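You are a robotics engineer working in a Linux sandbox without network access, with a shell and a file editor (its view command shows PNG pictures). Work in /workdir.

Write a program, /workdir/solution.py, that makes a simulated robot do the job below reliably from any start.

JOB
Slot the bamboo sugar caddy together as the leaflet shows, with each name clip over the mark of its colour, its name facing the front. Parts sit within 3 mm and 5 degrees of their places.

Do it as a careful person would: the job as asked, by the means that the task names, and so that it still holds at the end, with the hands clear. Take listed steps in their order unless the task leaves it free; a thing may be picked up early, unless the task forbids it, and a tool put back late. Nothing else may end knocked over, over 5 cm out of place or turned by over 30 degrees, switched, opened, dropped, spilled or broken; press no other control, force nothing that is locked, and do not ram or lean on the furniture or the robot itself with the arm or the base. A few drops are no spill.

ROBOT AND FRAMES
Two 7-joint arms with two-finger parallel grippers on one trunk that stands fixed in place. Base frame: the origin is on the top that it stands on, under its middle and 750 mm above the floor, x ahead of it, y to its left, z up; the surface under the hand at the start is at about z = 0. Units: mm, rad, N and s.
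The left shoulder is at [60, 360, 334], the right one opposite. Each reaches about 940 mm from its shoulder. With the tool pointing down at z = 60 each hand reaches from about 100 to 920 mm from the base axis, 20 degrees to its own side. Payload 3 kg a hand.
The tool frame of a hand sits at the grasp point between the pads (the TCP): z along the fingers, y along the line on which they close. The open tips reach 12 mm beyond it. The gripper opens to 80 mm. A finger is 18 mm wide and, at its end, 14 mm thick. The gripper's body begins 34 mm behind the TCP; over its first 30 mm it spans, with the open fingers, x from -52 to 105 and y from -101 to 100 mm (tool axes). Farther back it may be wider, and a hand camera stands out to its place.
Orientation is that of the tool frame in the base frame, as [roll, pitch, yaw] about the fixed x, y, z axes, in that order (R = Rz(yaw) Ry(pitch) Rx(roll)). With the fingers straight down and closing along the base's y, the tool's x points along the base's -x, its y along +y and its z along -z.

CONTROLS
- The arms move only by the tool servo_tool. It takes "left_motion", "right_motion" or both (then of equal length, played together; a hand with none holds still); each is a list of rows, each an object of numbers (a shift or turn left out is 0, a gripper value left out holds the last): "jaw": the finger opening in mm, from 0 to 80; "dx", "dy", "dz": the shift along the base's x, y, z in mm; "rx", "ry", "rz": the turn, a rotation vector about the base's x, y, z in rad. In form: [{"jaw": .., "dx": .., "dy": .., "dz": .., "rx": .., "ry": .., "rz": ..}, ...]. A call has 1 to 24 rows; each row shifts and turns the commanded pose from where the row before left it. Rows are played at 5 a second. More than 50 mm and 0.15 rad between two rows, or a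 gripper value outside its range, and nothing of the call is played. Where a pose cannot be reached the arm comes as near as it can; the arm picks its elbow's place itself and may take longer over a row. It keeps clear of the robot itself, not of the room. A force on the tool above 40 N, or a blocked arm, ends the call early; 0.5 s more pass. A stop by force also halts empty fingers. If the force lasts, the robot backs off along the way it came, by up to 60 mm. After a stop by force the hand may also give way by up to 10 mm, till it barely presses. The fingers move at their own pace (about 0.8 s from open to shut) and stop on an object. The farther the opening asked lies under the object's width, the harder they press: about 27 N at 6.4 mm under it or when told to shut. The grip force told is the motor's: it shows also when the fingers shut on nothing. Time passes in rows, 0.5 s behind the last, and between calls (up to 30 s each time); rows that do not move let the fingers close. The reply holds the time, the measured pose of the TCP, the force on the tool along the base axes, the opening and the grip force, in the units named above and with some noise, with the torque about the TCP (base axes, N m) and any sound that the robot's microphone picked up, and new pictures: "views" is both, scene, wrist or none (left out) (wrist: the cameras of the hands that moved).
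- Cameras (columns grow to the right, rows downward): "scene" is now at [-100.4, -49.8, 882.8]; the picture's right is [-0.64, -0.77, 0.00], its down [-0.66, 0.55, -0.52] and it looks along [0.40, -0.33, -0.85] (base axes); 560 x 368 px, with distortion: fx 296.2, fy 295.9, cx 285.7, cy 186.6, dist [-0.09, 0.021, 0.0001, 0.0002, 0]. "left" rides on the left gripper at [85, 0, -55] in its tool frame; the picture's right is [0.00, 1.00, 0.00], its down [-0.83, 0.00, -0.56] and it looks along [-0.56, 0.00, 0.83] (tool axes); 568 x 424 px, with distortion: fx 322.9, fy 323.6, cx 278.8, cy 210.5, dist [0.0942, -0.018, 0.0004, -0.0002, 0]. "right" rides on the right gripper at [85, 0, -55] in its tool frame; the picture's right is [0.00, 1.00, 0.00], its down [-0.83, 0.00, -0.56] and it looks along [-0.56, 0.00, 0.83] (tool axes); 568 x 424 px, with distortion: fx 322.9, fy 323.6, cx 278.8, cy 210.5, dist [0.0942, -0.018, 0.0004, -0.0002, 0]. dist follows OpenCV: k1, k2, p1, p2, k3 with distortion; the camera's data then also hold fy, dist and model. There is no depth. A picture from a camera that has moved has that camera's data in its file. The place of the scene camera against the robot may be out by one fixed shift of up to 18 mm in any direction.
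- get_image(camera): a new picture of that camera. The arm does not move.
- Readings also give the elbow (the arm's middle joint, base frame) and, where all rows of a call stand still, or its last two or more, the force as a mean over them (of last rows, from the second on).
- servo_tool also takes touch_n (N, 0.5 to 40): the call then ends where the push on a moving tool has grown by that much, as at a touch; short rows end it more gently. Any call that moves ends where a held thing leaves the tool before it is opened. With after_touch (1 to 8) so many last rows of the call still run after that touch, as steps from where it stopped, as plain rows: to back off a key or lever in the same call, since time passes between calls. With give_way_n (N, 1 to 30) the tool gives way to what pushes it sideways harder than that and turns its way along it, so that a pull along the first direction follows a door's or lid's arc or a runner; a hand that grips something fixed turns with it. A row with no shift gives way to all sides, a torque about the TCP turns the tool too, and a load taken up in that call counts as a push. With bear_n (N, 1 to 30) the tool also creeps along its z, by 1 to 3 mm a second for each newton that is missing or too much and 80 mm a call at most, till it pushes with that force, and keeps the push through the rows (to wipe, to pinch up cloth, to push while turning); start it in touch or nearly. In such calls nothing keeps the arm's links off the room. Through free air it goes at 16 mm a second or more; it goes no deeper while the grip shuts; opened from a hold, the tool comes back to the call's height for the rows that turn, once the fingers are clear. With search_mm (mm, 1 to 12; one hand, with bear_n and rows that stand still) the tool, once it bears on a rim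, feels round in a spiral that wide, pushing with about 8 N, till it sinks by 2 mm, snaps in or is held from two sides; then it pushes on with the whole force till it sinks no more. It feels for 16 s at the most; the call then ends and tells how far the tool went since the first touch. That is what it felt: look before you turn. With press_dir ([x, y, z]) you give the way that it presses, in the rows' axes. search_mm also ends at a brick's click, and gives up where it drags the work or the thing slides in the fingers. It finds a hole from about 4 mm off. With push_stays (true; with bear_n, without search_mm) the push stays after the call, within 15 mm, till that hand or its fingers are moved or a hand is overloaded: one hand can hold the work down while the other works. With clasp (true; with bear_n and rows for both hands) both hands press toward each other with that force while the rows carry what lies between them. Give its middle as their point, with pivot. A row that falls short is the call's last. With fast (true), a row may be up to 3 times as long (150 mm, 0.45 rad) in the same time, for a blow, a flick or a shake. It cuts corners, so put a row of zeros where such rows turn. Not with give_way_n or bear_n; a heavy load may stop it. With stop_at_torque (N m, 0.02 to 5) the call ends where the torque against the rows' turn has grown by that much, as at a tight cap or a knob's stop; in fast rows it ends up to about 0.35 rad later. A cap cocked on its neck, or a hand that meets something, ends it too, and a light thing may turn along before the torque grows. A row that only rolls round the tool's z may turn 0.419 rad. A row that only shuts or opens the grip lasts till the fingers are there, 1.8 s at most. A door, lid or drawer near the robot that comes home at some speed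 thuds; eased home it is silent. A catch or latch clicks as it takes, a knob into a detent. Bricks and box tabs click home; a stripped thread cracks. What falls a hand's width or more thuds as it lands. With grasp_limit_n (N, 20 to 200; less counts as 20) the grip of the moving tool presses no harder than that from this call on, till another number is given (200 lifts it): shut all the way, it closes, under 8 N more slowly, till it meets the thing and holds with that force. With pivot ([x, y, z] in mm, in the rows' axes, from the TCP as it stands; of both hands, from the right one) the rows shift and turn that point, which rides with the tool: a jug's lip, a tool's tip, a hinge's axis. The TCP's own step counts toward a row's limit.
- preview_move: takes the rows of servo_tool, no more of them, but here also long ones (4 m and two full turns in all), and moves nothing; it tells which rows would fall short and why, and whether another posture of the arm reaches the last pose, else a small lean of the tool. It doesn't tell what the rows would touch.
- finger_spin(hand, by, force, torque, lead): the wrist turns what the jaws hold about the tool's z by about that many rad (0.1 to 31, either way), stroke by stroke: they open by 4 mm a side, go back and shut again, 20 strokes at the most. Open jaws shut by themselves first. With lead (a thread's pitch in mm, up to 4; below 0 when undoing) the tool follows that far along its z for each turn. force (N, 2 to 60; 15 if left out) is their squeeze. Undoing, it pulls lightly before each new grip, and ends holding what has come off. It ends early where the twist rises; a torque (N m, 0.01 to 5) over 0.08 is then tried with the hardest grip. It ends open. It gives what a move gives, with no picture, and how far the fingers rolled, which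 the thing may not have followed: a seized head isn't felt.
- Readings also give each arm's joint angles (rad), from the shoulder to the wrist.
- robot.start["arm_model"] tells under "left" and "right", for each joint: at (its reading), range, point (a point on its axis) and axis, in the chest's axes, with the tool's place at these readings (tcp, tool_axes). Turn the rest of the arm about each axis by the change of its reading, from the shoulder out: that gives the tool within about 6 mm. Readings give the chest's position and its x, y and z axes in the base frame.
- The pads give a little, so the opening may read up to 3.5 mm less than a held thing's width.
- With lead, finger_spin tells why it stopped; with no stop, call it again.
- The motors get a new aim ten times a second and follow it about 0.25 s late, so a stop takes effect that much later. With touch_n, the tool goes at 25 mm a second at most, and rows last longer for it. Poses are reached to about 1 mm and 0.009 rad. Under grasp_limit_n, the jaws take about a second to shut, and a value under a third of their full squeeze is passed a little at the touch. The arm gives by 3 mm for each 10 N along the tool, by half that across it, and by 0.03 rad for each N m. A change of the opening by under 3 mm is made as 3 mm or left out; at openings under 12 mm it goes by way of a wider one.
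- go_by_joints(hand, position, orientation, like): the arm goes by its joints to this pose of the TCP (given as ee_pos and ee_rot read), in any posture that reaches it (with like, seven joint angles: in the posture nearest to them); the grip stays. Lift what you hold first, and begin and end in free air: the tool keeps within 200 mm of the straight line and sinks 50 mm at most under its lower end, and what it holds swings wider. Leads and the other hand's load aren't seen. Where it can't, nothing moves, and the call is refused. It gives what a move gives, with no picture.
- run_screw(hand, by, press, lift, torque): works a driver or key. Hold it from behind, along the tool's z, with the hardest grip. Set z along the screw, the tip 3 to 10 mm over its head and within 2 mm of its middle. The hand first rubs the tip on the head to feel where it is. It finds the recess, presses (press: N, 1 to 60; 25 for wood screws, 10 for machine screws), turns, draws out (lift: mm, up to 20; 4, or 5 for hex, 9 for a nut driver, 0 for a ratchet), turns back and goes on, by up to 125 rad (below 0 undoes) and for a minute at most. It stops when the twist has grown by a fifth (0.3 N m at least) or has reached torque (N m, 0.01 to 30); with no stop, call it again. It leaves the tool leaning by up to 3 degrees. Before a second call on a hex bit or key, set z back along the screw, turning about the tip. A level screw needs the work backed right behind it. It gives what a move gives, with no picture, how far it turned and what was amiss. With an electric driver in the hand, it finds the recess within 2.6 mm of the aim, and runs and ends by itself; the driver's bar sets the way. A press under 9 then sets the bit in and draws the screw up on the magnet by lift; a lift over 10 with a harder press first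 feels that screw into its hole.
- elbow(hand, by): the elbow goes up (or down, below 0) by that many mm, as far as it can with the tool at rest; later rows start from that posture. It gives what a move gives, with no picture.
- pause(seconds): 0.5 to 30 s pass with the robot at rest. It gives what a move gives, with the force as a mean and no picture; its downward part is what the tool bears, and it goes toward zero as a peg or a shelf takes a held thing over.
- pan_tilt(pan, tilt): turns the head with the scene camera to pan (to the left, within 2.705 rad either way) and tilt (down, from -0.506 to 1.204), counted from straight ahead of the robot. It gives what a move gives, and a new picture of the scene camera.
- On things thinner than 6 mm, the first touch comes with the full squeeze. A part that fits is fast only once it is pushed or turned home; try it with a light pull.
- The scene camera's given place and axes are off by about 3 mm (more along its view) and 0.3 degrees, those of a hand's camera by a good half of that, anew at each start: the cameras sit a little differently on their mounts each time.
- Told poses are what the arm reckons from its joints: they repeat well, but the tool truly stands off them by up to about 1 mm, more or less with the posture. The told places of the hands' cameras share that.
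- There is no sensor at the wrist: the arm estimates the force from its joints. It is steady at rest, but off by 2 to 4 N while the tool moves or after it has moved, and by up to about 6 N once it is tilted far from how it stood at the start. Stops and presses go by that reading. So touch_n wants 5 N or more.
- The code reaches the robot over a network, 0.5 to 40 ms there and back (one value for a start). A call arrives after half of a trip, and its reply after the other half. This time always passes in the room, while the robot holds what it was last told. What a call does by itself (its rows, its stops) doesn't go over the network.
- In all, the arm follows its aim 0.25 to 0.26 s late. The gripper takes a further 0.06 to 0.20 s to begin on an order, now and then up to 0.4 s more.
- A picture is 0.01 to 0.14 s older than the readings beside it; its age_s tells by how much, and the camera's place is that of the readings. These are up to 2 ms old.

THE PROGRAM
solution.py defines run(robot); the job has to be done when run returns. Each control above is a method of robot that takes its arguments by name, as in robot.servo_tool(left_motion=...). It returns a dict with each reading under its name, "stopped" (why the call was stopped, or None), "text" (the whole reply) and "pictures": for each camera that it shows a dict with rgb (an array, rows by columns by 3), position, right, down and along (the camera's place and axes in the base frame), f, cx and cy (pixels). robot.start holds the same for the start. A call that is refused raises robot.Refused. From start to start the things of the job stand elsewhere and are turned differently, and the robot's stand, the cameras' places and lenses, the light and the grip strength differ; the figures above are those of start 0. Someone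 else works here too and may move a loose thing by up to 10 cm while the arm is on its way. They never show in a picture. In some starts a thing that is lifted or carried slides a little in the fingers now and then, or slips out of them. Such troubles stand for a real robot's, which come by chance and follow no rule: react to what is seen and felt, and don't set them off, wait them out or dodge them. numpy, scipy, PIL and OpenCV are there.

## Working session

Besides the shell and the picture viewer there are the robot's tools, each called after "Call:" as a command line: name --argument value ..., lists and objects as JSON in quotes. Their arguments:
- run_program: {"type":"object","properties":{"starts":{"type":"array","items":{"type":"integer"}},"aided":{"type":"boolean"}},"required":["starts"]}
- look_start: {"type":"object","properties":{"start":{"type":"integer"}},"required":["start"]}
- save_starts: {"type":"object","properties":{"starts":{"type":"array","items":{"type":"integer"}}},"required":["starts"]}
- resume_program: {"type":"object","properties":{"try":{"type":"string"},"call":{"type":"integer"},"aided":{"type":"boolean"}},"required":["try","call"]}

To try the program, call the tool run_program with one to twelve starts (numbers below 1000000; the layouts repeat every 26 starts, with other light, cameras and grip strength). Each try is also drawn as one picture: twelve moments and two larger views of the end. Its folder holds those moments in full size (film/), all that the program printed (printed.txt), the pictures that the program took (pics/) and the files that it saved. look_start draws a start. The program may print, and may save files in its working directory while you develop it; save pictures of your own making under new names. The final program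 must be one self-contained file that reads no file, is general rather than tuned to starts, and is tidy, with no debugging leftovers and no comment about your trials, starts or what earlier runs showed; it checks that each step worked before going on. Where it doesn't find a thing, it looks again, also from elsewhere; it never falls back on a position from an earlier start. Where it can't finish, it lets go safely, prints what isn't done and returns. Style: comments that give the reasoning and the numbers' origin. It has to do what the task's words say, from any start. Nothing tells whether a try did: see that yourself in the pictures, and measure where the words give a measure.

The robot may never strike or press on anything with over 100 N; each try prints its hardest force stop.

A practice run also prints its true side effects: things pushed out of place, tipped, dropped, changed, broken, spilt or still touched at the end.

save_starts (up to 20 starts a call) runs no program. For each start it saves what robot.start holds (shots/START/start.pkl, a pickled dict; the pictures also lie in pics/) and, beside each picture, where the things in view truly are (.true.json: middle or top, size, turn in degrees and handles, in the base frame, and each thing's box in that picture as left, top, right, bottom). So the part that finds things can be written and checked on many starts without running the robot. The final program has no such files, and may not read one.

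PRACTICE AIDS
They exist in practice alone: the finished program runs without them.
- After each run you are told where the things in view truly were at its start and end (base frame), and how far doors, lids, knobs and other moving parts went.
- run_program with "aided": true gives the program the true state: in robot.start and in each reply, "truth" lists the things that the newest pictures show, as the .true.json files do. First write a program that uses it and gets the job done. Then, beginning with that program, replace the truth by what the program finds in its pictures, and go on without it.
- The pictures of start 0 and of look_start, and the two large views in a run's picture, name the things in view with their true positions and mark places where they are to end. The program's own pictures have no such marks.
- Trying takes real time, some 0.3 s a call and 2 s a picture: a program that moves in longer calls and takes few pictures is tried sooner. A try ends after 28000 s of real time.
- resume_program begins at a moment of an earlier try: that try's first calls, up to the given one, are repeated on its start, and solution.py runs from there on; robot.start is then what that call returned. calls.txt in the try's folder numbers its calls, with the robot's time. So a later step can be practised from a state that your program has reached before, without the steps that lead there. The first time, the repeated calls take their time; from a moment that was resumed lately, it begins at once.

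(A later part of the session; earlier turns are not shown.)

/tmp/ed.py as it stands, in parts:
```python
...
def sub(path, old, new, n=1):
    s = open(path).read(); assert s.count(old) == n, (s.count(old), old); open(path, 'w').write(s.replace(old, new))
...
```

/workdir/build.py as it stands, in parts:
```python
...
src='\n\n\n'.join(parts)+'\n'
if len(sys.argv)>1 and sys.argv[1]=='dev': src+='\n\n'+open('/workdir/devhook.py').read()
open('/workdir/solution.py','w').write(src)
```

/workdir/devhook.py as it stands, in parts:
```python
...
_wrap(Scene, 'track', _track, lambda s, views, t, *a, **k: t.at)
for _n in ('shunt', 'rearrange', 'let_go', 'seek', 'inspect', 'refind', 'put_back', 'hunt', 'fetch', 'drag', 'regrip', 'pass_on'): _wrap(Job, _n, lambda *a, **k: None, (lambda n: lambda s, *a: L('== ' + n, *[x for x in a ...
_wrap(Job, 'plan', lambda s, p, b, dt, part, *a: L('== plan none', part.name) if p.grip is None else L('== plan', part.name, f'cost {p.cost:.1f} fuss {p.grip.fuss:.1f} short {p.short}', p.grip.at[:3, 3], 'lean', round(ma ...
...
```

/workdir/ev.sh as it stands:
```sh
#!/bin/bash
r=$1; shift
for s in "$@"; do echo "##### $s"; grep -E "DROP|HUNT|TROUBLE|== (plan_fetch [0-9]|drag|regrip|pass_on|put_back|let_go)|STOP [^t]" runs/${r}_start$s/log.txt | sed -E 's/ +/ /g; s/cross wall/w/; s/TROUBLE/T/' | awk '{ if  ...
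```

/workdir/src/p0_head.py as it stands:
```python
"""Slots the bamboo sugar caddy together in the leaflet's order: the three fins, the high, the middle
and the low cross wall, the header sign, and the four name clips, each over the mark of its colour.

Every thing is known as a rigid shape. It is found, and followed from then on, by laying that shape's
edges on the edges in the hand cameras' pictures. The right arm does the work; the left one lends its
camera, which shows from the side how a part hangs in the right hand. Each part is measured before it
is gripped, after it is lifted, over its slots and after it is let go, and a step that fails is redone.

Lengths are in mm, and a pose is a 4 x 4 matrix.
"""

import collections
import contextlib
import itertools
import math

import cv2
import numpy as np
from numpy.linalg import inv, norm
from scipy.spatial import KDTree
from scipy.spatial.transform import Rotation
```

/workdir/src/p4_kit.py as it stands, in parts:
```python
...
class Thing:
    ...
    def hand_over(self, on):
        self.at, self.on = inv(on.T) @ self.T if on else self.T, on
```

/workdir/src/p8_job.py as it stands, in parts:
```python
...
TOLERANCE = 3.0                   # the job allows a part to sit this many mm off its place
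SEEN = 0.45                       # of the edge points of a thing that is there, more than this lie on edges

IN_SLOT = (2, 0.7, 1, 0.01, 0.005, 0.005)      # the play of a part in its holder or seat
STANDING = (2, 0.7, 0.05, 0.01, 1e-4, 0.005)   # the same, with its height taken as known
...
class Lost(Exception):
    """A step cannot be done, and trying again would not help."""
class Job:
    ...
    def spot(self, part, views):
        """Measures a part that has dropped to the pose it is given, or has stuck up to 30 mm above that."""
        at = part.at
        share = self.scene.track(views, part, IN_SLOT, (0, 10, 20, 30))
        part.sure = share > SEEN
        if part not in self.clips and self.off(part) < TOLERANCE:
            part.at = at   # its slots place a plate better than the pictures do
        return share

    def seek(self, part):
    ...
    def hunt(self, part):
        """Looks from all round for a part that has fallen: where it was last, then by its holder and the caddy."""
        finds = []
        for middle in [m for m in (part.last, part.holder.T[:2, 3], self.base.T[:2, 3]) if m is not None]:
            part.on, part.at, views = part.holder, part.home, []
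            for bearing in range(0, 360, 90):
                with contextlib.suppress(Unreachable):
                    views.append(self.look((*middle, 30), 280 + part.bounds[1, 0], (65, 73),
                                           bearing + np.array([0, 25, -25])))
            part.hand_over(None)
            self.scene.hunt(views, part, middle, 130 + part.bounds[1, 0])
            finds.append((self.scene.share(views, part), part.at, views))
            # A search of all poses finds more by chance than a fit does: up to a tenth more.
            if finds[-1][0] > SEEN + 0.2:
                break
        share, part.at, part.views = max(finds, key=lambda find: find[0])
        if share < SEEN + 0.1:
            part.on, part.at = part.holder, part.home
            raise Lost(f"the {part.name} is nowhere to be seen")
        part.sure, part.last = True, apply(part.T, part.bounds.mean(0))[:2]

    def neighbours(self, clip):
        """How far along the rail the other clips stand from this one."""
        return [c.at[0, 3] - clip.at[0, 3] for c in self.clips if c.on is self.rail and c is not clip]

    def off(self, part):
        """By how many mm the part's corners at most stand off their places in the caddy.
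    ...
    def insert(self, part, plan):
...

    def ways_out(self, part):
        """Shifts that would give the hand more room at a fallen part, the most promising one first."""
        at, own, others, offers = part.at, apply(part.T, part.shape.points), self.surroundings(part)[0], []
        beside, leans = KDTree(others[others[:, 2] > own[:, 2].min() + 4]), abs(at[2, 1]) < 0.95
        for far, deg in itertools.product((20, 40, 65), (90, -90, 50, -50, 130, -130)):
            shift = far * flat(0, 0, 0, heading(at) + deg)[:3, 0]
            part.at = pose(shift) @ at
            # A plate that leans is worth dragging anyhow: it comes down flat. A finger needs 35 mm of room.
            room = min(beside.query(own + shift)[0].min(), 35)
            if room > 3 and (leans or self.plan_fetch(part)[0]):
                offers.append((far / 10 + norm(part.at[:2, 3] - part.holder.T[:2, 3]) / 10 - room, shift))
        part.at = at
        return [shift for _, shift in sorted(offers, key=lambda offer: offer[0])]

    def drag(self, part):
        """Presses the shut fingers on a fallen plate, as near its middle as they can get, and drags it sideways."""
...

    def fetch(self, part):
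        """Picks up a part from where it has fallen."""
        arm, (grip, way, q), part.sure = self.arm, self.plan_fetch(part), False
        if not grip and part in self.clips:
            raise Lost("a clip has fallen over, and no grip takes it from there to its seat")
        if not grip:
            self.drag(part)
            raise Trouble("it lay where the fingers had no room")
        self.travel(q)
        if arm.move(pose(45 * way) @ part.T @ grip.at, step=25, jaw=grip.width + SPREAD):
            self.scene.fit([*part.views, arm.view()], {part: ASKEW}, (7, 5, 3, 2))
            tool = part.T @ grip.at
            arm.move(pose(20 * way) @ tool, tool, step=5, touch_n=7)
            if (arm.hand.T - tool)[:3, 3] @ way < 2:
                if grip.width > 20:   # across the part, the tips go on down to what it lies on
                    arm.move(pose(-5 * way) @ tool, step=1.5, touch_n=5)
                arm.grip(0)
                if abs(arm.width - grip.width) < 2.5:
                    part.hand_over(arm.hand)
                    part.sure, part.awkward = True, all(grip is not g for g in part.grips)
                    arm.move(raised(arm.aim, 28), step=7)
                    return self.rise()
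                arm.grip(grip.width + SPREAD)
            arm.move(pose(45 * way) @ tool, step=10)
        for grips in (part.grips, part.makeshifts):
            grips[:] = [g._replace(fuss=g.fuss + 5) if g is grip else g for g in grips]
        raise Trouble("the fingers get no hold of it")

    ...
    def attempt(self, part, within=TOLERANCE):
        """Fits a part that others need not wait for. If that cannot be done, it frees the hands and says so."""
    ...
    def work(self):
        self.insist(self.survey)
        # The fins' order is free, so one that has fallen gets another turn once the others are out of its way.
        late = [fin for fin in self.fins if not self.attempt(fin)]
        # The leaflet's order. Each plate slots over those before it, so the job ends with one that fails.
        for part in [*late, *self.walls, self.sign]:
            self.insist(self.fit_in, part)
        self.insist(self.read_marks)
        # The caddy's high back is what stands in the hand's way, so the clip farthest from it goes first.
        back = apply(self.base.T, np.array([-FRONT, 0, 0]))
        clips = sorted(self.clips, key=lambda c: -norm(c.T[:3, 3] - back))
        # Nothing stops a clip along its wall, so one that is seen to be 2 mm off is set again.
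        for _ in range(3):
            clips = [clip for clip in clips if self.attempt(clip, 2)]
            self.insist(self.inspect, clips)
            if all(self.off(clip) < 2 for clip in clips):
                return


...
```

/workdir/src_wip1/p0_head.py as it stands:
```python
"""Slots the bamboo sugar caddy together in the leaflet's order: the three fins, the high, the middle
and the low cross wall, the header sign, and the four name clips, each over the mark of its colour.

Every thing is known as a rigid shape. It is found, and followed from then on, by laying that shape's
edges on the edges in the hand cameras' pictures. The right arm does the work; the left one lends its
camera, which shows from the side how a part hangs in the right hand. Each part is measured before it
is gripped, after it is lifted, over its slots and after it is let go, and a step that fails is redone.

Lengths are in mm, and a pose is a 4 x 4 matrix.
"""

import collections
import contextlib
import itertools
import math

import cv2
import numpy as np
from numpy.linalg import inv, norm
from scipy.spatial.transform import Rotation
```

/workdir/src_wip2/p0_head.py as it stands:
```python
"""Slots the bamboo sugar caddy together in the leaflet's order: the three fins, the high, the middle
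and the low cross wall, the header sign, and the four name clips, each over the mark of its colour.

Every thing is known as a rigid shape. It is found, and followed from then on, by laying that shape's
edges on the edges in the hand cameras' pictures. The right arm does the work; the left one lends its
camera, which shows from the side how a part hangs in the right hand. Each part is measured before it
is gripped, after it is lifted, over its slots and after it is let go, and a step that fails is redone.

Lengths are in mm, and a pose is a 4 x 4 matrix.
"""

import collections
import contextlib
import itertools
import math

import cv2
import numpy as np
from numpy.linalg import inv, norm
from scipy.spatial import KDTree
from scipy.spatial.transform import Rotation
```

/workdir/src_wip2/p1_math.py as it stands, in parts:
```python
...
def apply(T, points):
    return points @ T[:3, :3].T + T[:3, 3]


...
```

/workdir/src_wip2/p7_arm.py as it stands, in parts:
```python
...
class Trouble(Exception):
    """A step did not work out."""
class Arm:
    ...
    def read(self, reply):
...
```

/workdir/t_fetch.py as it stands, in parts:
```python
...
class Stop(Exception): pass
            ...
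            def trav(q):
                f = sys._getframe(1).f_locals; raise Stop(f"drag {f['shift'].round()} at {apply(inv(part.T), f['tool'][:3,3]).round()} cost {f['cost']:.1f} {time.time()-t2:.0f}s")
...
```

```bash
cd /workdir && cat /tmp/ed.py && cp -r src src_wip3 && python3 - <<'E'
import sys; sys.path.insert(0,'/tmp')
from ed import *
J='/workdir/src/p8_job.py'
s=open(J).read()
a=s.index('    def ways_out(self, part):'); b=s.index('    def fetch(self, part):')
s=s[:a]+s[b:]
open(J,'w').write(s)
sub('/workdir/src/p0_head.py','from scipy.spatial import KDTree\n','')
sub(J,'''        if not grip and part in self.clips:
            raise Lost("a clip has fallen over, and no grip takes it from there to its seat")
        if not grip:
            self.drag(part)
            raise Trouble("it lay where the fingers had no room")
''','''        if not grip:
            raise Lost(f"the hand cannot get at the {part.name} where it has fallen")
''')
sub(J,'''        # The fins' order is free, so one that has fallen gets another turn once the others are out of its way.
        late = [fin for fin in self.fins if not self.attempt(fin)]
        # The leaflet's order. Each plate slots over those before it, so the job ends with one that fails.
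        for part in [*late, *self.walls, self.sign]:
''','''        # The leaflet's order. Each plate slots over those before it, so the job ends with one that fails.
        for part in [*self.fins, *self.walls, self.sign]:
''')
E
grep -n "KDTree" src/*.py; diff src_v6/p8_job.py src/p8_job.py | grep -n "^<" | head -80; sed -n '/def work/,$p' src_v6/p8_job.py; cat t_fetch.py
```

```text
import re
def sub(path, old, new, n=1):
    s = open(path).read(); assert s.count(old) == n, (s.count(old), old); open(path, 'w').write(s.replace(old, new))
def between(path, a, b, new):
    s = open(path).read(); i = s.index(a); k = s.index(b, i) if b else len(s); open(path, 'w').write(s[:i] + new + s[k:])
9:< def grid(T, xs, ys, zs):
10:<     """A grid of points on a body at T."""
11:<     return apply(T, np.array(list(itertools.product(xs, ys, zs)), float))
12:< 
13:< 
47:<     def __init__(self, name, shape, holder, home, grips, entry, drop, seats=()):
51:<         self.bounds = np.array([shape.points.min(0), shape.points.max(0)])
56:<         self.sure = True   # False while its place is assumed rather than seen
68:<                           entry=11, drop=4, seats=[flat(0, place, FLOOR)])
72:<                            face_grips(height, [0, 29, 43, 72, 87], [8, 3]),
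76:<                          face_grips(54, [0, 30, 60, 85], [10, 3]),
80:<                            face_grips(5, [0], [8, 4, 0], 11.5) + end_grips(0.7), entry=24, drop=10)
84:<         tops = [apply(t.T, t.shape.points[t.shape.edges[:, 2:, 2].max(1) > 0.3])
85:<                 for t in self.scene.things if t is not but and t.on is not self.arm.hand]
91:<     def load(self):
92:<         return next((p for p in self.parts if p.on is self.arm.hand), None)
97:<         part = self.load()
98:<         if part and self.arm.width < 2:
99:<             part.on, part.at, part.sure = part.holder, part.home, False
100:<             raise Trouble("it has slipped from the fingers")
109:<         lack = self.obstacles()[:, 2].max() + 25 - apply(self.arm.aim, self.bulk().corners)[:, 2].min()
113:<             raise Trouble("there is no place to look from")
117:<         raise Lost(f"the {part.name} is neither in its seat nor in its holder")
142:<         cost, q = column(tool, rise, self.rear, apply(inv(grip.at), part.rim))
146:<         arm.move(part.T @ grip.at, step=5, touch=7)
150:<         arm.move(pose(along * (abs(way) + play)) @ arm.aim, step=5, touch=7)
156:<                 arm.move(low, step=4, touch=6)
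160:<             through = self.arm.move(T @ inv(part.at), step=step, touch=15)
164:<         """Frees the hand after a step has failed: its part goes back, or else is set down where it hangs."""
168:<         if part:
169:<             try:
174:<             except Lost:
175:<                 self.arm.move(raised(self.arm.aim, -part.T[2, 3]), step=5, touch=7)
176:<                 self.release(part, None, part.T)
318:<             self.seek(part)
339:<             for clip in list(clips):
340:<                 try:
341:<                     self.insist(self.fit_in, clip, 2)
342:<                 except Lost as reason:
343:<                     print(f"A {clip.name} cannot be fitted: {reason}")
344:<                     clips.remove(clip)
345:<                     self.let_go()
346:<                     self.rise()
    def work(self):
        self.insist(self.survey)
        # The leaflet's order. Each plate slots over those before it, so the job ends with one that fails.
        for part in [*self.fins, *self.walls, self.sign]:
            self.insist(self.fit_in, part)
        self.insist(self.read_marks)
        # The caddy's high back is what stands in the hand's way, so the clip farthest from it goes first.
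        back = apply(self.base.T, np.array([-FRONT, 0, 0]))
        clips = sorted(self.clips, key=lambda c: -norm(c.T[:3, 3] - back))
        # Nothing stops a clip along its wall, so one that is seen to be 2 mm off is set again.
        for _ in range(3):
            for clip in list(clips):
                try:
                    self.insist(self.fit_in, clip, 2)
                except Lost as reason:
                    print(f"A {clip.name} cannot be fitted: {reason}")
                    clips.remove(clip)
                    self.let_go()
                    self.rise()
            self.insist(self.inspect, clips)
            if all(self.off(clip) < 2 for clip in clips):
                return


def run(robot):
    job = Job(robot)
    try:
        job.work()
    except (Trouble, Lost, robot.Refused) as reason:
        print(f"The job is broken off: {reason}")
        job.let_go()
        job.arm.move(raised(job.arm.aim, 50))
    undone = [part.name for part in job.parts if job.off(part) >= TOLERANCE]
    print(f"Not in place: {', '.join(undone)}." if undone else "All parts were seen in their places.")
from t_why import *
class Stop(Exception): pass
for i in [int(a) for a in sys.argv[1:]] or sorted(known):
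    j, part, c = setup(i)
    msg = f"{i} {c['name']} tilt {c['truth']['tilt']} z {c['truth']['foot_top_z']}:"
    try:
        t2=time.time(); grip, way, q = j.plan_fetch(part)
        if not grip:
            def trav(q):
                f = sys._getframe(1).f_locals; raise Stop(f"drag {f['shift'].round()} at {apply(inv(part.T), f['tool'][:3,3]).round()} cost {f['cost']:.1f} {time.time()-t2:.0f}s")
            j.travel = trav; j.drag(part)
        usual = any(grip is g for g in part.grips)
        msg += f" {'usual' if usual else 'odd'} w {grip.width} fuss {grip.fuss:.1f} at {grip.at[:3,3].round()} z {grip.at[:3,2].round(1)} strain {strain(q[None], j.rear)[0]:.1f} {time.time()-t2:.0f}s"
        part.on, part.at, j.arm.width = j.arm.hand, inv(grip.at), grip.width
        if usual: msg += f' plan {j.plan(part).cost:.1f}'
        elif part in j.clips:
            part.awkward = True; part.holder = j.base
            msg += ' perch ' + str([(round(p.cost), p.short) for y in range(-90, 91, 45) for deg in (90, -90) for p in [j.plan(part, flat(-82, y, 171, deg))]])
        else:
            t2=time.time(); gs = j.go_betweens(part, grip)
            at, g2, qs = j.plan_meeting(part, j.arm, j.lookout, gs)
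            msg += f"\n     {len(gs)} left at {g2.at[:3,3].round()} z {g2.at[:3,2].round(1)} strains {[round(float(strain(q[None], j.rear)[0]),1) for q in qs.values()]}"
            part.on, part.at, j.lookout.width = j.lookout.hand, inv(g2.at), g2.width
            at, g3, qs = j.plan_meeting(part, j.lookout, j.arm, [part.grip])
            msg += f" back strains {[round(float(strain(q[None], j.rear)[0]),1) for q in qs.values()]} {time.time()-t2:.0f}s"
    except (Lost, Stop) as e: msg += f' -> {e}'
    print(msg, flush=True)
```

```bash
cd /workdir && python3 - <<'E'
import sys; sys.path.insert(0,'/tmp')
from ed import *
J='/workdir/src/p8_job.py'
sub(J,'''SEEN = 0.45                       # of the edge points of a thing that is there, more than this lie on edges
''','''SEEN = 0.45                       # of the edge points of a thing that is there, more than this lie on edges
FOUND = 0.55                      # the same for a part that may be anywhere: the best of many poses has more by chance
''')
sub(J,'''            part.sure = share > SEEN
            if part.sure:
                return
        self.hunt(part)
''','''            part.sure = share > FOUND
            if part.sure:
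                return
        self.hunt(part)
''')
sub(J,'''            # A search of all poses finds more by chance than a fit does: up to a tenth more.
            if finds[-1][0] > SEEN + 0.2:
                break
''','''            if finds[-1][0] > FOUND + 0.1:   # so clear a match is not bettered elsewhere
                break
''')
sub(J,'''        if share < SEEN + 0.1:
''','''        if share < FOUND:
''')
sub(J,'''        part.sure, part.last = True, apply(part.T, part.bounds.mean(0))[:2]
''','''        part.sure, part.last = True, apply(part.T, part.bounds.mean(0))[:2]
        part.hand_over(self.base)   # it may have fallen right into its seat
        if self.off(part) >= TOLERANCE:
            part.hand_over(None)
''')
D='/workdir/devhook.py'
sub(D,"'fetch', 'drag', ","'fetch', ")
sub('/workdir/t_fetch.py','''            def trav(q):
                f = sys._getframe(1).f_locals; raise Stop(f"drag {f['shift'].round()} at {apply(inv(part.T), f['tool'][:3,3]).round()} cost {f['cost']:.1f} {time.time()-t2:.0f}s")
            j.travel = trav; j.drag(part)
''','''            raise Stop('no grip')
''')
E
python3 build.py dev; cat t_why.py | head -50; cat src/p6_reach.py
```

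```text
from t_drops import *
known = pickle.load(open('/tmp/known.pkl', 'rb')); cs = cases()
def setup(i):
    c = cs[i]; j = newjob(); restore(j, c['run'], c['ns'][0])
    al = [j.base, j.wall_holder, j.fin_holder, j.rail, j.arm.hand] + j.parts
    for k in range(i):
        if cs[k]['run'] == c['run']:
            t = al[cs[k]['key']]
            if t.seats: t.on = j.base; t.at = t.seats[0]; j.scene.things.append(t)
    part = al[c['key']]; j.scene.things.append(part)
    part.grip = j.plan(part).grip
    part.on = None; part.at = known[i]; part.last = apply(part.T, part.bounds.mean(0))[:2]
    return j, part, c
if __name__ == '__main__':
  for i in [int(a) for a in sys.argv[1:]]:
    self, part, c = setup(i)
    (others, solid, top), own = self.surroundings(part), apply(part.T, part.shape.points); floor = own[:,2].min()
    print(i, c['name'], c['truth'], 'floor', round(floor,1), 'holder-rel', d6(part.holder.T, part.T), 'base-rel', d6(self.base.T, part.T)[:3])
    rows=[]
    for grip in part.grips + part.makeshifts:
        tool, hand = part.T @ grip.at, Bulk(min(grip.width + SPREAD, 80))
        if tool[2,2] > -0.2 or gap(grip.at, HOUSING, part.shape.points) < 6: continue
        way = np.array([0, 0, 1]) - tool[2, 1] * tool[:3, 1] - 0.2 * tool[:3, 2]; way /= norm(way)
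        above = pose(45 * way) @ tool
        m = (apply(tool, filled(HOUSING))[:, 2].min() - 12, apply(tool, hand.points)[:, 2].min() - floor + 1, gap(tool, HOUSING, np.concatenate([others, solid])) - 4, hand.gap(tool, others) - 0.5, hand.gap(above, np.concatenate([others, own])) - 3)
        rows.append((sum(np.minimum(m,0)), grip, m, tool, above))
    rows.sort(key=lambda r: -r[0])
    for s, grip, m, tool, above in rows[:5]:
        load = apply(inv(grip.at), part.rim)
        cols = [round(float(column(T, (0, 0, top - floor), self.rear, load)[0]),1) for T in (above, tool)]
        print('   w', grip.width, 'fuss', round(grip.fuss,1), grip.at[:3,3].round(), 'toolz', tool[:3,2].round(2), np.round(m,1), cols, len(self.go_betweens(part, grip)))


# ---------------------------------------------------------------- the arms' reach
# Links and ranges are those of robot.start["arm_model"], with every joint turned back to zero.
# They are the right arm's; with the same readings the left arm stands as its mirror image.

SHOULDER = np.array([60.0, -360, 334])
UPPER, FORE, PALM = np.array([[82.5, 0, 316], [-82.5, 0, 384], [-88, 0, 207]])
RANGES = np.array([(-2.862, 2.862), (-1.728, 1.728), (-2.862, 2.862), (0.105, 3.037),
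                   (-2.862, 2.862), (-0.576, 3.124), (-3.648, 2.077)])
DOWN = np.diag([-1.0, 1, -1])       # fingers down, the camera on the side of -x
MIRROR = np.diag([1.0, -1, 1, 1])
KNUCKLES = np.array([(0, -65, -70), (0, 65, -70), (70, 0, -65.0)])   # balls of 45 mm radius here fill the hand


def chain(q):
    """For postures q: the tool's poses, and a point on and the direction of each joint's axis."""
    shape = q.shape[:-1]
    R, at = np.broadcast_to(np.eye(3), shape + (3, 3)), np.broadcast_to(SHOULDER, shape + (3,))
    points, axes = [], []
    for i, link in enumerate((None, None, UPPER, FORE, None, PALM, None)):
        axis = 1 if i % 2 else 2
        points.append(at)
        axes.append(R[..., axis])
        R = R @ rot(axis, q[..., i])
        at = at if link is None else at + R @ link
    T = np.zeros(shape + (4, 4))
    T[..., :3, :3], T[..., :3, 3], T[..., 3, 3] = R, at, 1
    return T, np.stack(points, -2), np.stack(axes, -2)


def postures(T):
    """The postures that reach the pose T. With the last joint given, the others follow in closed form."""
    q7 = np.linspace(*RANGES[6], 191)
    R6 = T[:3, :3] @ rot(2, -q7)
    wrist = T[:3, 3] - R6 @ PALM - SHOULDER
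    a, b = norm(UPPER), norm(FORE)
    with np.errstate(invalid="ignore"):
        q4 = np.arccos(((wrist ** 2).sum(1) - a * a - b * b) / (2 * a * b))
        q4 += math.atan2(UPPER[0], UPPER[2]) - math.atan2(FORE[0], FORE[2])
        in4, in6 = rot(1, -q4) @ UPPER + FORE, np.einsum("nji,nj->ni", R6, wrist)
        roll = np.arcsin(-in6[:, 1] / in4[:, 0])
    found = []
    for q5 in (roll, np.sign(roll) * math.pi - roll):
        q6 = np.arctan2(in4[:, 0] * np.cos(q5), in4[:, 2]) - np.arctan2(in6[:, 0], in6[:, 2])
        q6 = (q6 + 2) % math.tau - 2
        R3 = R6 @ rot(1, -q6) @ rot(2, -q5) @ rot(1, -q4)
        for s in (1, -1):
            q1, q3 = np.arctan2(s * R3[:, 1, 2], s * R3[:, 0, 2]), np.arctan2(s * R3[:, 2, 1], -s * R3[:, 2, 0])
            found.append(np.stack([q1, s * np.arccos(np.clip(R3[:, 2, 2], -1, 1)), q3, q4, q5, q6, q7], 1))
    Q = np.concatenate(found)
    return Q[np.all((Q > RANGES[:, 0]) & (Q < RANGES[:, 1]), 1)]


def rear_room(points, axes, rear):
    """How far the elbow's housing, a drum 220 long and 140 across, keeps ahead of x = rear."""
    along = np.abs(axes[..., 3, 0])
    return points[..., 3, 0] - 110 * along - 70 * np.sqrt(np.maximum(1 - along ** 2, 0)) - rear


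def own_room(tool, axes, riders):
    """How far points that ride with the tool keep off the arm's own shoulder.

    That is a drum 260 long and 114 across, its rims rounded by 20, on a column 120 across.
    """
    p = riders @ tool[..., :3, :3].swapaxes(-1, -2) + tool[..., None, :3, 3] - SHOULDER
    along = np.abs(p @ axes[..., 1, :, None])[..., 0]
    across = np.sqrt(np.maximum((p ** 2).sum(-1) - along ** 2, 0))
    drum = np.hypot(np.maximum(along - 110, 0), np.maximum(across - 37, 0)) - 20
    foot = np.hypot(norm(p[..., :2], axis=-1), np.maximum(p[..., 2], 0)) - 60
    return np.minimum(drum, foot).min(-1)


def strain(Q, rear, load=np.zeros((1, 3))):
    """Under 1 for an easy posture, about 10 for one past bearing.

    Easy: no joint near its end, the elbow up, ahead of `rear` and off the neck, the hand and its
    load (points in the tool's axes) off the arm's own shoulder, and the arm hardly twisted.
    """
    spare = np.minimum(Q - RANGES[:, 0], RANGES[:, 1] - Q)
    tool, points, axes = chain(Q)
    elbow = points[..., 3, :]
    # The arm itself keeps its hand off the shoulder, but it does not know of the load.
    lacks = [*np.moveaxis((0.2 - spare) / 0.055, -1, 0), (15 - rear_room(points, axes, rear)) / 8,
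             (65 - own_room(tool, axes, KNUCKLES)) / 8, (25 - own_room(tool, axes, load)) / 5,
             (540 - elbow[..., 2]) / 60, (230 - norm(elbow[..., :2], axis=-1)) / 30]
    return (np.maximum(lacks, 0) ** 2).sum(0) + 0.6 * (Q[..., 2] ** 2 + Q[..., 4] ** 2)


def skeleton(q):
    """Points along the middle of the arm and hand; no part of them is over 70 mm from one."""
    tool, points, _ = chain(q)
    bones = np.concatenate([points[[0, 3, 5]], apply(tool, np.array([(0, 0, -207), (0, 0, 0.0)]))])
    return np.concatenate([*np.linspace(bones[:-1], bones[1:], 8), apply(tool, KNUCKLES)])


def column(T, shift, rear, load):
    """The easiest way to move straight between T and T shifted: its strain, and the posture at the shifted end.

    The servo spreads a move over the joints with the least turning, so that is what is followed here.
    """
    Q, ends = postures(T), postures(pose(shift) @ T)
    if not len(Q) or not len(ends):
        return math.inf, None
    Q = Q[np.argsort(strain(Q, rear, load))[:24]]
    worst, steps = strain(Q, rear, load), int(norm(shift) / 20) + 1
    for _ in range(steps):
        tool, points, axes = chain(Q)
        J = np.concatenate([np.cross(axes, tool[:, None, :3, 3] - points), axes], 2).swapaxes(1, 2)
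        Q = Q + np.linalg.pinv(J)[..., :3] @ shift / steps
        worst = np.maximum(worst, strain(Q, rear, load))
    best = worst.argmin()
    return worst[best], ends[norm(ends - Q[best], axis=1).argmin()]


# ---------------------------------------------------------------- room for the hand
# Boxes round the hand, in the tool's axes, as the other hand's camera shows it: low and high corner.

TIP = 12.0   # the fingertips reach this far beyond the TCP
HOUSING = np.array([[(-20, -102, -44), (20, 102, -34)], [(-32, -104, -105), (32, 104, -44)],   # body
                    [(-52, -18, -85), (-28, 18, -45)],                                         # connector
                    [(75, -14, -82), (110, 14, -48)], [(20, -8, -95), (80, 8, -58)],           # camera, strut
                    [(-55, -55, -270), (55, 55, -105)]], float)                                # wrist
FINGER = Shape(Slab([(5, -7), (10, -22), (10, -36), (28, -36), (28, -24), (16, -5), (16, 13.5), (0, 13.5), (0, -7)],
                    23, flat(0, 0, 0, 90)))
HAND = Shape(*[Slab(box(lo[0], hi[0], lo[2], hi[2]), hi[1] - lo[1]) for lo, hi in HOUSING])


def finger_boxes(opening):
    y = opening / 2
    right = np.array([[(-9.5, y, -6), (9.5, y + 14, TIP)], [(-11, y, -34), (11, y + 26, -6)]])
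    return np.concatenate([right, right * (1, -1, 1)])


def gap(T, boxes, points):
    """The least distance between the points and the boxes of a body at T."""
    local = apply(inv(T), points)[:, None]
    lo, hi = boxes.min(1), boxes.max(1)
    return math.sqrt((np.maximum(np.maximum(lo - local, local - hi), 0) ** 2).sum(2).min())


def filled(boxes):
    """Points that fill the boxes, 12 mm apart at most."""
    return np.concatenate([grid(np.eye(4), *[np.linspace(a, b, int(abs(b - a) / 12) + 2) for a, b in box.T])
                           for box in boxes])


class Bulk:
    """The hand with its fingers at that opening and with the part that it holds, if any."""

    def __init__(self, opening, part=None):
        self.lumps = [(np.eye(4), np.concatenate([HOUSING, finger_boxes(opening)]))]
        self.load = np.zeros((1, 3))
        if part:
            self.lumps.append((part.at, part.bounds[None]))
            self.load = apply(part.at, part.rim)
        self.points = np.concatenate([apply(at, filled(boxes)) for at, boxes in self.lumps])

    def gap(self, T, points):
        return min(gap(T @ at, boxes, points) for at, boxes in self.lumps)


def route(start, end, bulk, obstacles, rear):
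    """Postures by which the hand gets from one posture to another."""
    def room(q):
        tool, points, axes = chain(q)
        low = apply(tool, bulk.points)
        # The arm's own foot stands under the shoulder, and the leaflet in line with it.
        return (bulk.gap(tool, obstacles) - 28, rear_room(points, axes, rear), own_room(tool, axes, bulk.load) - 35,
                low[:, 0].min() - 150, norm(low[:, :2] - SHOULDER[:2], axis=1).min() - 170)

    # On the way there may be 8 mm less room than is wanted, or than there is at either end.
    allowed = np.minimum(np.minimum(room(start), room(end)), 0) - 8
    out = np.array([0, 0.3, 0, -0.45, 0, 0.15, 0])   # stretches the arm out, and up a little, at the same tilt
    ways = [[]]
    for k in (1, 2):
        ways += [[(start + end) / 2 + k * out], [start + k * out, end + k * out]]
    lacks = []
    for way in ways:
        stops = np.array([start, *way, end])
        path = np.concatenate([np.linspace(a, b, 16) for a, b in zip(stops, stops[1:])])
        lacks.append(np.maximum(allowed - np.min([room(q) for q in path], 0), 0).sum())
        if lacks[-1] == 0:
            break
    return [*ways[np.argmin(lacks)], end]
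```

Call:
run_program --starts '[63,77]'

```text
start 63: the program ran to its end; ended at 927 s after 533 calls; force stops 0; side effects: none; picture: runs/029_start63/film.png
truly, at the start (base frame, mm): caddy base middle [325.0, -417.0, 84.0], turned 3.0 degrees; stepped fin middle [332.0, -728.0, 71.0], turned -180.0 degrees; stepped fin middle [332.0, -663.0, 71.0], turned -180.0 degrees; stepped fin middle [331.0, -598.0, 71.0], turned -180.0 degrees; low cross wall middle [464.0, -102.0, 38.0], turned 90.0 degrees; middle cross wall middle [314.0, -103.0, 51.0], turned 90.0 degrees; high cross wall middle [234.0, -103.0, 63.0], turned 90.0 degrees; header sign middle [394.0, -102.0, 40.0], turned 90.0 degrees; name clip middle [485.0, -377.0, 39.0], turned 90.0 degrees; name clip middle [486.0, -517.0, 39.0], turned 90.0 degrees; name clip middle [485.0, -307.0, 39.0], turned 90.0 degrees; name clip middle [486.0, -447.0, 39.0], turned 90.0 degrees; fin holder middle [332.0, -663.0, 17.0], turned 90.0 degrees; clip rail middle [486.0, -412.0, 28.0], turned 90.0 degrees; long grey board middle [350.0, -393.0, 4.0], turned 90.0 degrees; wall holder middle [349.0, -103.0, 17.0], turned 90.0 degrees
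truly, at the end (base frame, mm): caddy base middle [325.0, -417.0, 84.0], turned 3.0 degrees; stepped fin middle [267.0, -420.0, 69.0], turned 93.0 degrees; stepped fin middle [325.0, -417.0, 69.0], turned 93.0 degrees; stepped fin middle [383.0, -413.0, 69.0], turned 93.0 degrees; low cross wall middle [330.0, -498.0, 49.0], turned 4.0 degrees; middle cross wall middle [325.0, -416.0, 62.0], turned 3.0 degrees; high cross wall middle [320.0, -335.0, 74.0], turned 4.0 degrees; header sign middle [320.0, -335.0, 152.0], turned 3.0 degrees; name clip middle [243.0, -504.0, 65.0], turned 4.0 degrees; name clip middle [301.0, -500.0, 65.0], turned 4.0 degrees; name clip middle [359.0, -497.0, 65.0], turned 3.0 degrees; name clip middle [416.0, -492.0, 65.0], turned 4.0 degrees; fin holder middle [332.0, -662.0, 17.0], turned 90.0 degrees; long grey board middle [351.0, -393.0, 4.0], turned 90.0 degrees; clip rail middle [487.0, -412.0, 28.0], turned 91.0 degrees; leaflet middle [35.0, -735.0, 133.0], turned 84.0 degrees
All parts were seen in their places.
calls 533 t 926.6 cpu 197

start 77: the program ran to its end; ended at 640 s after 393 calls; force stops 0; side effects: none; picture: runs/029_start77/film.png
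truly, at the start (base frame, mm): caddy base middle [328.0, -446.0, 84.0], turned 86.0 degrees; stepped fin middle [334.0, -770.0, 71.0], turned -179.0 degrees; stepped fin middle [333.0, -705.0, 71.0], turned -179.0 degrees; stepped fin middle [331.0, -640.0, 71.0], turned -179.0 degrees; low cross wall middle [456.0, -143.0, 38.0], turned 91.0 degrees; middle cross wall middle [306.0, -146.0, 51.0], turned 91.0 degrees; high cross wall middle [226.0, -147.0, 63.0], turned 91.0 degrees; header sign middle [386.0, -144.0, 40.0], turned 91.0 degrees; name clip middle [482.0, -417.0, 39.0], turned 91.0 degrees; name clip middle [485.0, -557.0, 39.0], turned 91.0 degrees; name clip middle [480.0, -347.0, 39.0], turned 91.0 degrees; name clip middle [483.0, -487.0, 39.0], turned 91.0 degrees; long grey board middle [347.0, -435.0, 4.0], turned 91.0 degrees; clip rail middle [483.0, -452.0, 28.0], turned 91.0 degrees; wall holder middle [341.0, -145.0, 17.0], turned 91.0 degrees; fin holder middle [333.0, -705.0, 17.0], turned 91.0 degrees
truly, at the end (base frame, mm): caddy base middle [328.0, -446.0, 84.0], turned 86.0 degrees; stepped fin middle [325.0, -504.0, 69.0], turned 177.0 degrees; stepped fin middle [329.0, -446.0, 69.0], turned 177.0 degrees; stepped fin middle [332.0, -388.0, 69.0], turned 177.0 degrees; low cross wall middle [411.0, -451.0, 49.0], turned 87.0 degrees; middle cross wall middle [329.0, -446.0, 62.0], turned -94.0 degrees; high cross wall middle [247.0, -441.0, 74.0], turned -93.0 degrees; header sign middle [247.0, -441.0, 152.0], turned -94.0 degrees; name clip middle [406.0, -539.0, 65.0], turned 86.0 degrees; name clip middle [409.0, -480.0, 65.0], turned 87.0 degrees; name clip middle [412.0, -423.0, 65.0], turned 86.0 degrees; name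 clip middle [416.0, -366.0, 65.0], turned 87.0 degrees; clip rail middle [482.0, -452.0, 28.0], turned 91.0 degrees; long grey board middle [347.0, -435.0, 4.0], turned 91.0 degrees; fin holder middle [333.0, -704.0, 17.0], turned 91.0 degrees; wall holder middle [341.0, -145.0, 17.0], turned 91.0 degrees
All parts were seen in their places.
calls 393 t 640.4 cpu 106
```

```bash
cd /workdir; ./ev.sh 029 63 77
```

```text
##### 63
 STOP stopped in row 3 (right hand): the held thing left the tool; the commanded pose is now the measured one 
 T it has slipped from the fingers
 HUNT fin 2 0.62 [351.2 -437.5 75.2] tilt 24 17s
 HUNT fin 2 0.33 [159. -671.7 46.3] tilt 29 14s
 HUNT fin 2 0.62 [351.1 -437.6 75.1] tilt 24 13s
== plan_fetch 5.0 11 [43.5 0. 60.3] [-0.3 0. -0.9] 2s
== regrip
== put_back
 T the caddy base is not where it was
== put_back
##### 77
 STOP stopped in row 7 (right hand): the held thing left the tool; the commanded pose is now the measured one 
 T it slips from the fingers
```

View /workdir/runs/029_start63/film.png

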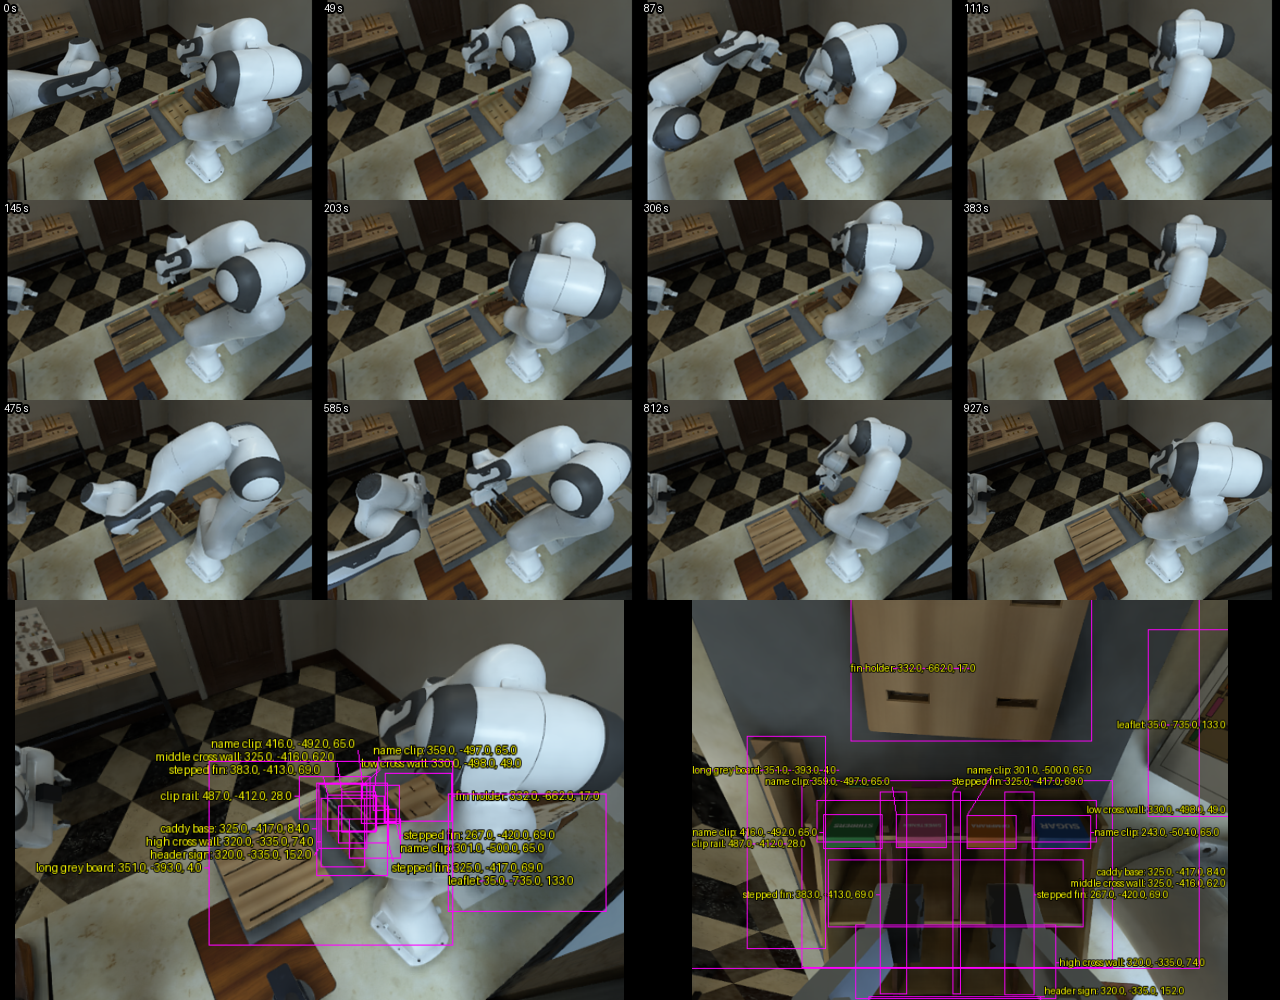

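```bash
cd /workdir && for f in runs/0{10,11,12,13,14,15,16,17,18,21,22,23,24,25,29}_start*/log.txt; do [ -f $f ] && awk -v f=$(echo $f | cut -d/ -f2) '/== plan /{p=$3" "$4} /left the tool|TROUBLE it (has )?slip/{printf "%s [%s] %s | prev: %s\n", f, p, substr($0,1,40), substr(prev,1,70)} {prev=$0}' $f; done | cut -c1-170; sed -n '/left the tool/,+3p' runs/029_start63/log.txt | cut -c1-200;  grep -B12 "left the tool" runs/029_start63/log.txt | cut -c1-200
```

```text
010_start11 [name clip]    STOP stopped (right hand): the held t | prev:    SOUND ['heard: thud']
016_start33 [low cross]   TROUBLE it slips from the fingers | prev:   grip 15.0 14.7 F [3.1 0.8 -1.7]
016_start36 [fin 3]   TROUBLE it slips from the fingers | prev:   grip 15.0 15.6 F [-0.5 1.5 -0.9]
017_start19 [fin 3]    STOP stopped in row 6 (right hand): t | prev:    fit fin 3 [0. 0.6 0. 0. 0. 0.1] 0.73of46 T [-0.9 -0.6 0.9] tilt 0/0
017_start19 [fin 3]   TROUBLE it slips from the fingers | prev:   grip 15.0 15.0 F [1. -1.7 0.3]
018_start49 [low cross]   TROUBLE it slips from the fingers | prev:   grip 15.0 15.3 F [0. 1. 0.4]
021_start54 [fin 1]   TROUBLE it slips from the fingers | prev:   grip 15.0 14.5 F [0. 1. 0.8]
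021_start58 [high cross]   TROUBLE it slips from the fingers | prev:   grip 15.0 14.6 F [1.4 2.5 -1.6]
021_start58 [header sign]   TROUBLE it slips from the fingers | prev:   grip 15.0 15.3 F [0.4 2.8 -0.2]
021_start61 [header sign]   TROUBLE it slips from the fingers | prev:   grip 15.0 15.4 F [-0.4 2.2 2.1]
021_start61 [header sign]   TROUBLE it slips from the fingers | prev:   grip 15.0 15.4 F [0.2 -0.9 2.7]
021_start61 [header sign]   TROUBLE it slips from the fingers | prev:   grip 15.0 15.4 F [-1.1 0.2 1.2]
021_start61 [header sign]   TROUBLE it slips from the fingers | prev:   grip 15.0 15.4 F [-0.1 0.7 1.4]
021_start61 [header sign]   TROUBLE it slips from the fingers | prev:   grip 15.0 15.4 F [-0.1 0.8 0.8]
021_start61 [header sign]   TROUBLE it slips from the fingers | prev:   grip 15.0 15.4 F [-0.3 0.4 1.2]
021_start61 [header sign]   TROUBLE it slips from the fingers | prev:   grip 15.0 15.4 F [-0.9 1.1 1.4]
021_start62 [name clip]   TROUBLE it slips from the fingers | prev:   grip 21.5 21.3 F [0.3 1.2 1.7]
021_start63 [high cross]    STOP stopped in row 10 (right hand):  | prev:    SOUND ['heard: thud'] call 131
021_start63 [high cross]   TROUBLE it has slipped from the finger | prev:   swing left [345.5 -33.6 376.9] [0.89, -0.44, 0.06, 2.59, 0.02, 0.47,
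023_start66 [name clip]   TROUBLE it slips from the fingers | prev:   grip 21.5 21.8 F [-2.2 -0.6 0.7]
023_start68 [middle cross]   TROUBLE it slips from the fingers | prev:   grip 15.0 15.4 F [2.1 -1.3 1. ]
023_start69 [fin 2]   TROUBLE it slips from the fingers | prev:   grip 15.0 15.5 F [0.3 0.2 -0.3]
023_start69 [middle cross]   TROUBLE it slips from the fingers | prev:   grip 15.0 15.1 F [1.1 0.2 -1.7]
023_start73 [middle cross]    STOP stopped in row 7 (right hand): t | prev:    fit middle cross wall [0. -0.4 0. 0. 0. 0. ] 0.93of48 
023_start73 [middle cross]   TROUBLE it slips from the fingers | prev:   grip 15.0 15.0 F [-0.5 1.8 -1. ]
023_start73 [middle cross]   TROUBLE it slips from the fingers | prev:   grip 15.0 14.7 F [-0.8 0.6 -0.1]
023_start76 [header sign]   TROUBLE it slips from the fingers | prev:   grip 15.0 14.8 F [0.7 0.3 0. ]
024_start63 [middle cross]    STOP stopped (right hand): the held t | prev:   move [315.2 -101.7 251.6] err [0.6 -0.2 -0.5] [0. 0.1 0.1] F [-0.1 1
024_start63 [middle cross]   TROUBLE the arm was stopped on its way | prev:    STOP stopped (right hand): the held thing left the tool; the comman
024_start63 [middle cross]   TROUBLE it has slipped from the finger | prev:   TROUBLE the arm was stopped on its way: stopped (right hand): the he
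024_start76 [high cross]   TROUBLE it slips from the fingers | prev:   grip 15.0 15.0 F [0.5 0.2 0.5]
024_start81 [low cross]   TROUBLE it slips from the fingers | prev:   grip 15.0 14.6 F [-1.4 0.5 0.2]
025_start77 [high cross]    STOP stopped (right hand): the held t | prev:   move [225.4 -117.3 281.1] err [0.4 -0.6 -0.1] [-0.1 0.1 0.1] F [0.1 
025_start77 [high cross]   TROUBLE the arm was stopped on its way | prev:    STOP stopped (right hand): the held thing left the tool; the comman
025_start77 [high cross]   TROUBLE it has slipped from the finger | prev:   TROUBLE the arm was stopped on its way: stopped (right hand): the he
025_start89 [name clip]   TROUBLE it slips from the fingers | prev:   grip 21.5 21.0 F [0.4 -0.1 -1.2]
025_start97 [fin 1]   TROUBLE it slips from the fingers | prev:   grip 15.0 15.2 F [-0.5 0.9 0. ]
025_start97 [fin 1]   TROUBLE it slips from the fingers | prev:   grip 15.0 15.2 F [0.9 -0.3 0.3]
025_start97 [fin 3]    STOP stopped in row 6 (right hand): t | prev:    fit fin 3 [0. -0.4 0. 0. 0. 0.2] 0.71of46 
025_start97 [fin 3]   TROUBLE it slips from the fingers | prev:   grip 15.0 14.9 F [0.1 -0.3 -0.2]
029_start63 [fin 2]    STOP stopped in row 3 (right hand): t | prev:    track fin 2 [-0.8 -0.1 1.2 0. 0.1 -0.1] 0.82 [0.81, 0.82] 
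029_start63 [fin 2]   TROUBLE it has slipped from the finger | prev:   move r [324.8 -416.7 121.3] err [0. 0. 0.2] [-0.1 -0.1 0. ] F [-0.3 
029_start77 [low cross]    STOP stopped in row 7 (right hand): t | prev:    fit low cross wall [0. 0.2 0. 0. 0. 0.1] 0.85of54 
029_start77 [low cross]   TROUBLE it slips from the fingers | prev:   grip r 15.0 14.9 F [1.5 0.7 0.2]
   STOP stopped in row 3 (right hand): the held thing left the tool; the commanded pose is now the measured one call 68
  move r [324.7 -417.7 111.3] err [0.1 1. 87.4] [-0.2 0.3 -0.1] F [0.8 0.3 -0.9] [0.02, -0.01, 0.15] w 0.0
  ENTER False
  move r [324.8 -416.7 121.3] err [0. 0. 0.2] [-0.1 -0.1 0. ] F [-0.3 1.6 -0.8] [-0.18, -0.04, 0.33] w 0.0
 view 19 right call 59 t 115.6
   fit fin 2 [0. 0.3 0. 0. 0. 0. ] 0.78of42 
  move r [332.5 -662.7 120.7] err [-0.1 0.1 0.4] [0.2 0. 0. ] F [1.8 0.8 0.4] [0.05, 0.17, 0.18] w 4.8
  move r [332.5 -662.7 262.1] err [-0.5 -0.3 0.4] [0.2 0. 0. ] F [1. 1.3 -0.8] [-0.1, -0.07, 0.1] w 4.8
  swing right [325.2 -417.3 262.2] [-1.04, -0.7, 0.51, 2.81, 0.72, 1.46, 0.54] dq 0.05 w 4.8
  swing left [604.7 -262.2 329. ] [0.59, 0.78, 0.22, 1.13, 0.76, 0.95, -3.05] dq 0.03 w 79.9
 view 20 right call 66 t 127.1
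   fit caddy base [0.3 -0.4 0.5 0. 0. -0.1] 0.66of700 agr 0.64 [324.7 -417.2 8.1] -86.6 
   fit fin 2 [0. -0.2 0. 0. 0. 0.1] 0.84of42 
 view 21 left call 67 t 127.1
   fit camera [3.8 -3.6 -1.8 -3.7 1.8 -0.8] 0.66 of 976
   track fin 2 [-0.8 -0.1 1.2 0. 0.1 -0.1] 0.82 [0.81, 0.82] 
   STOP stopped in row 3 (right hand): the held thing left the tool; the commanded pose is now the measured one call 68
```

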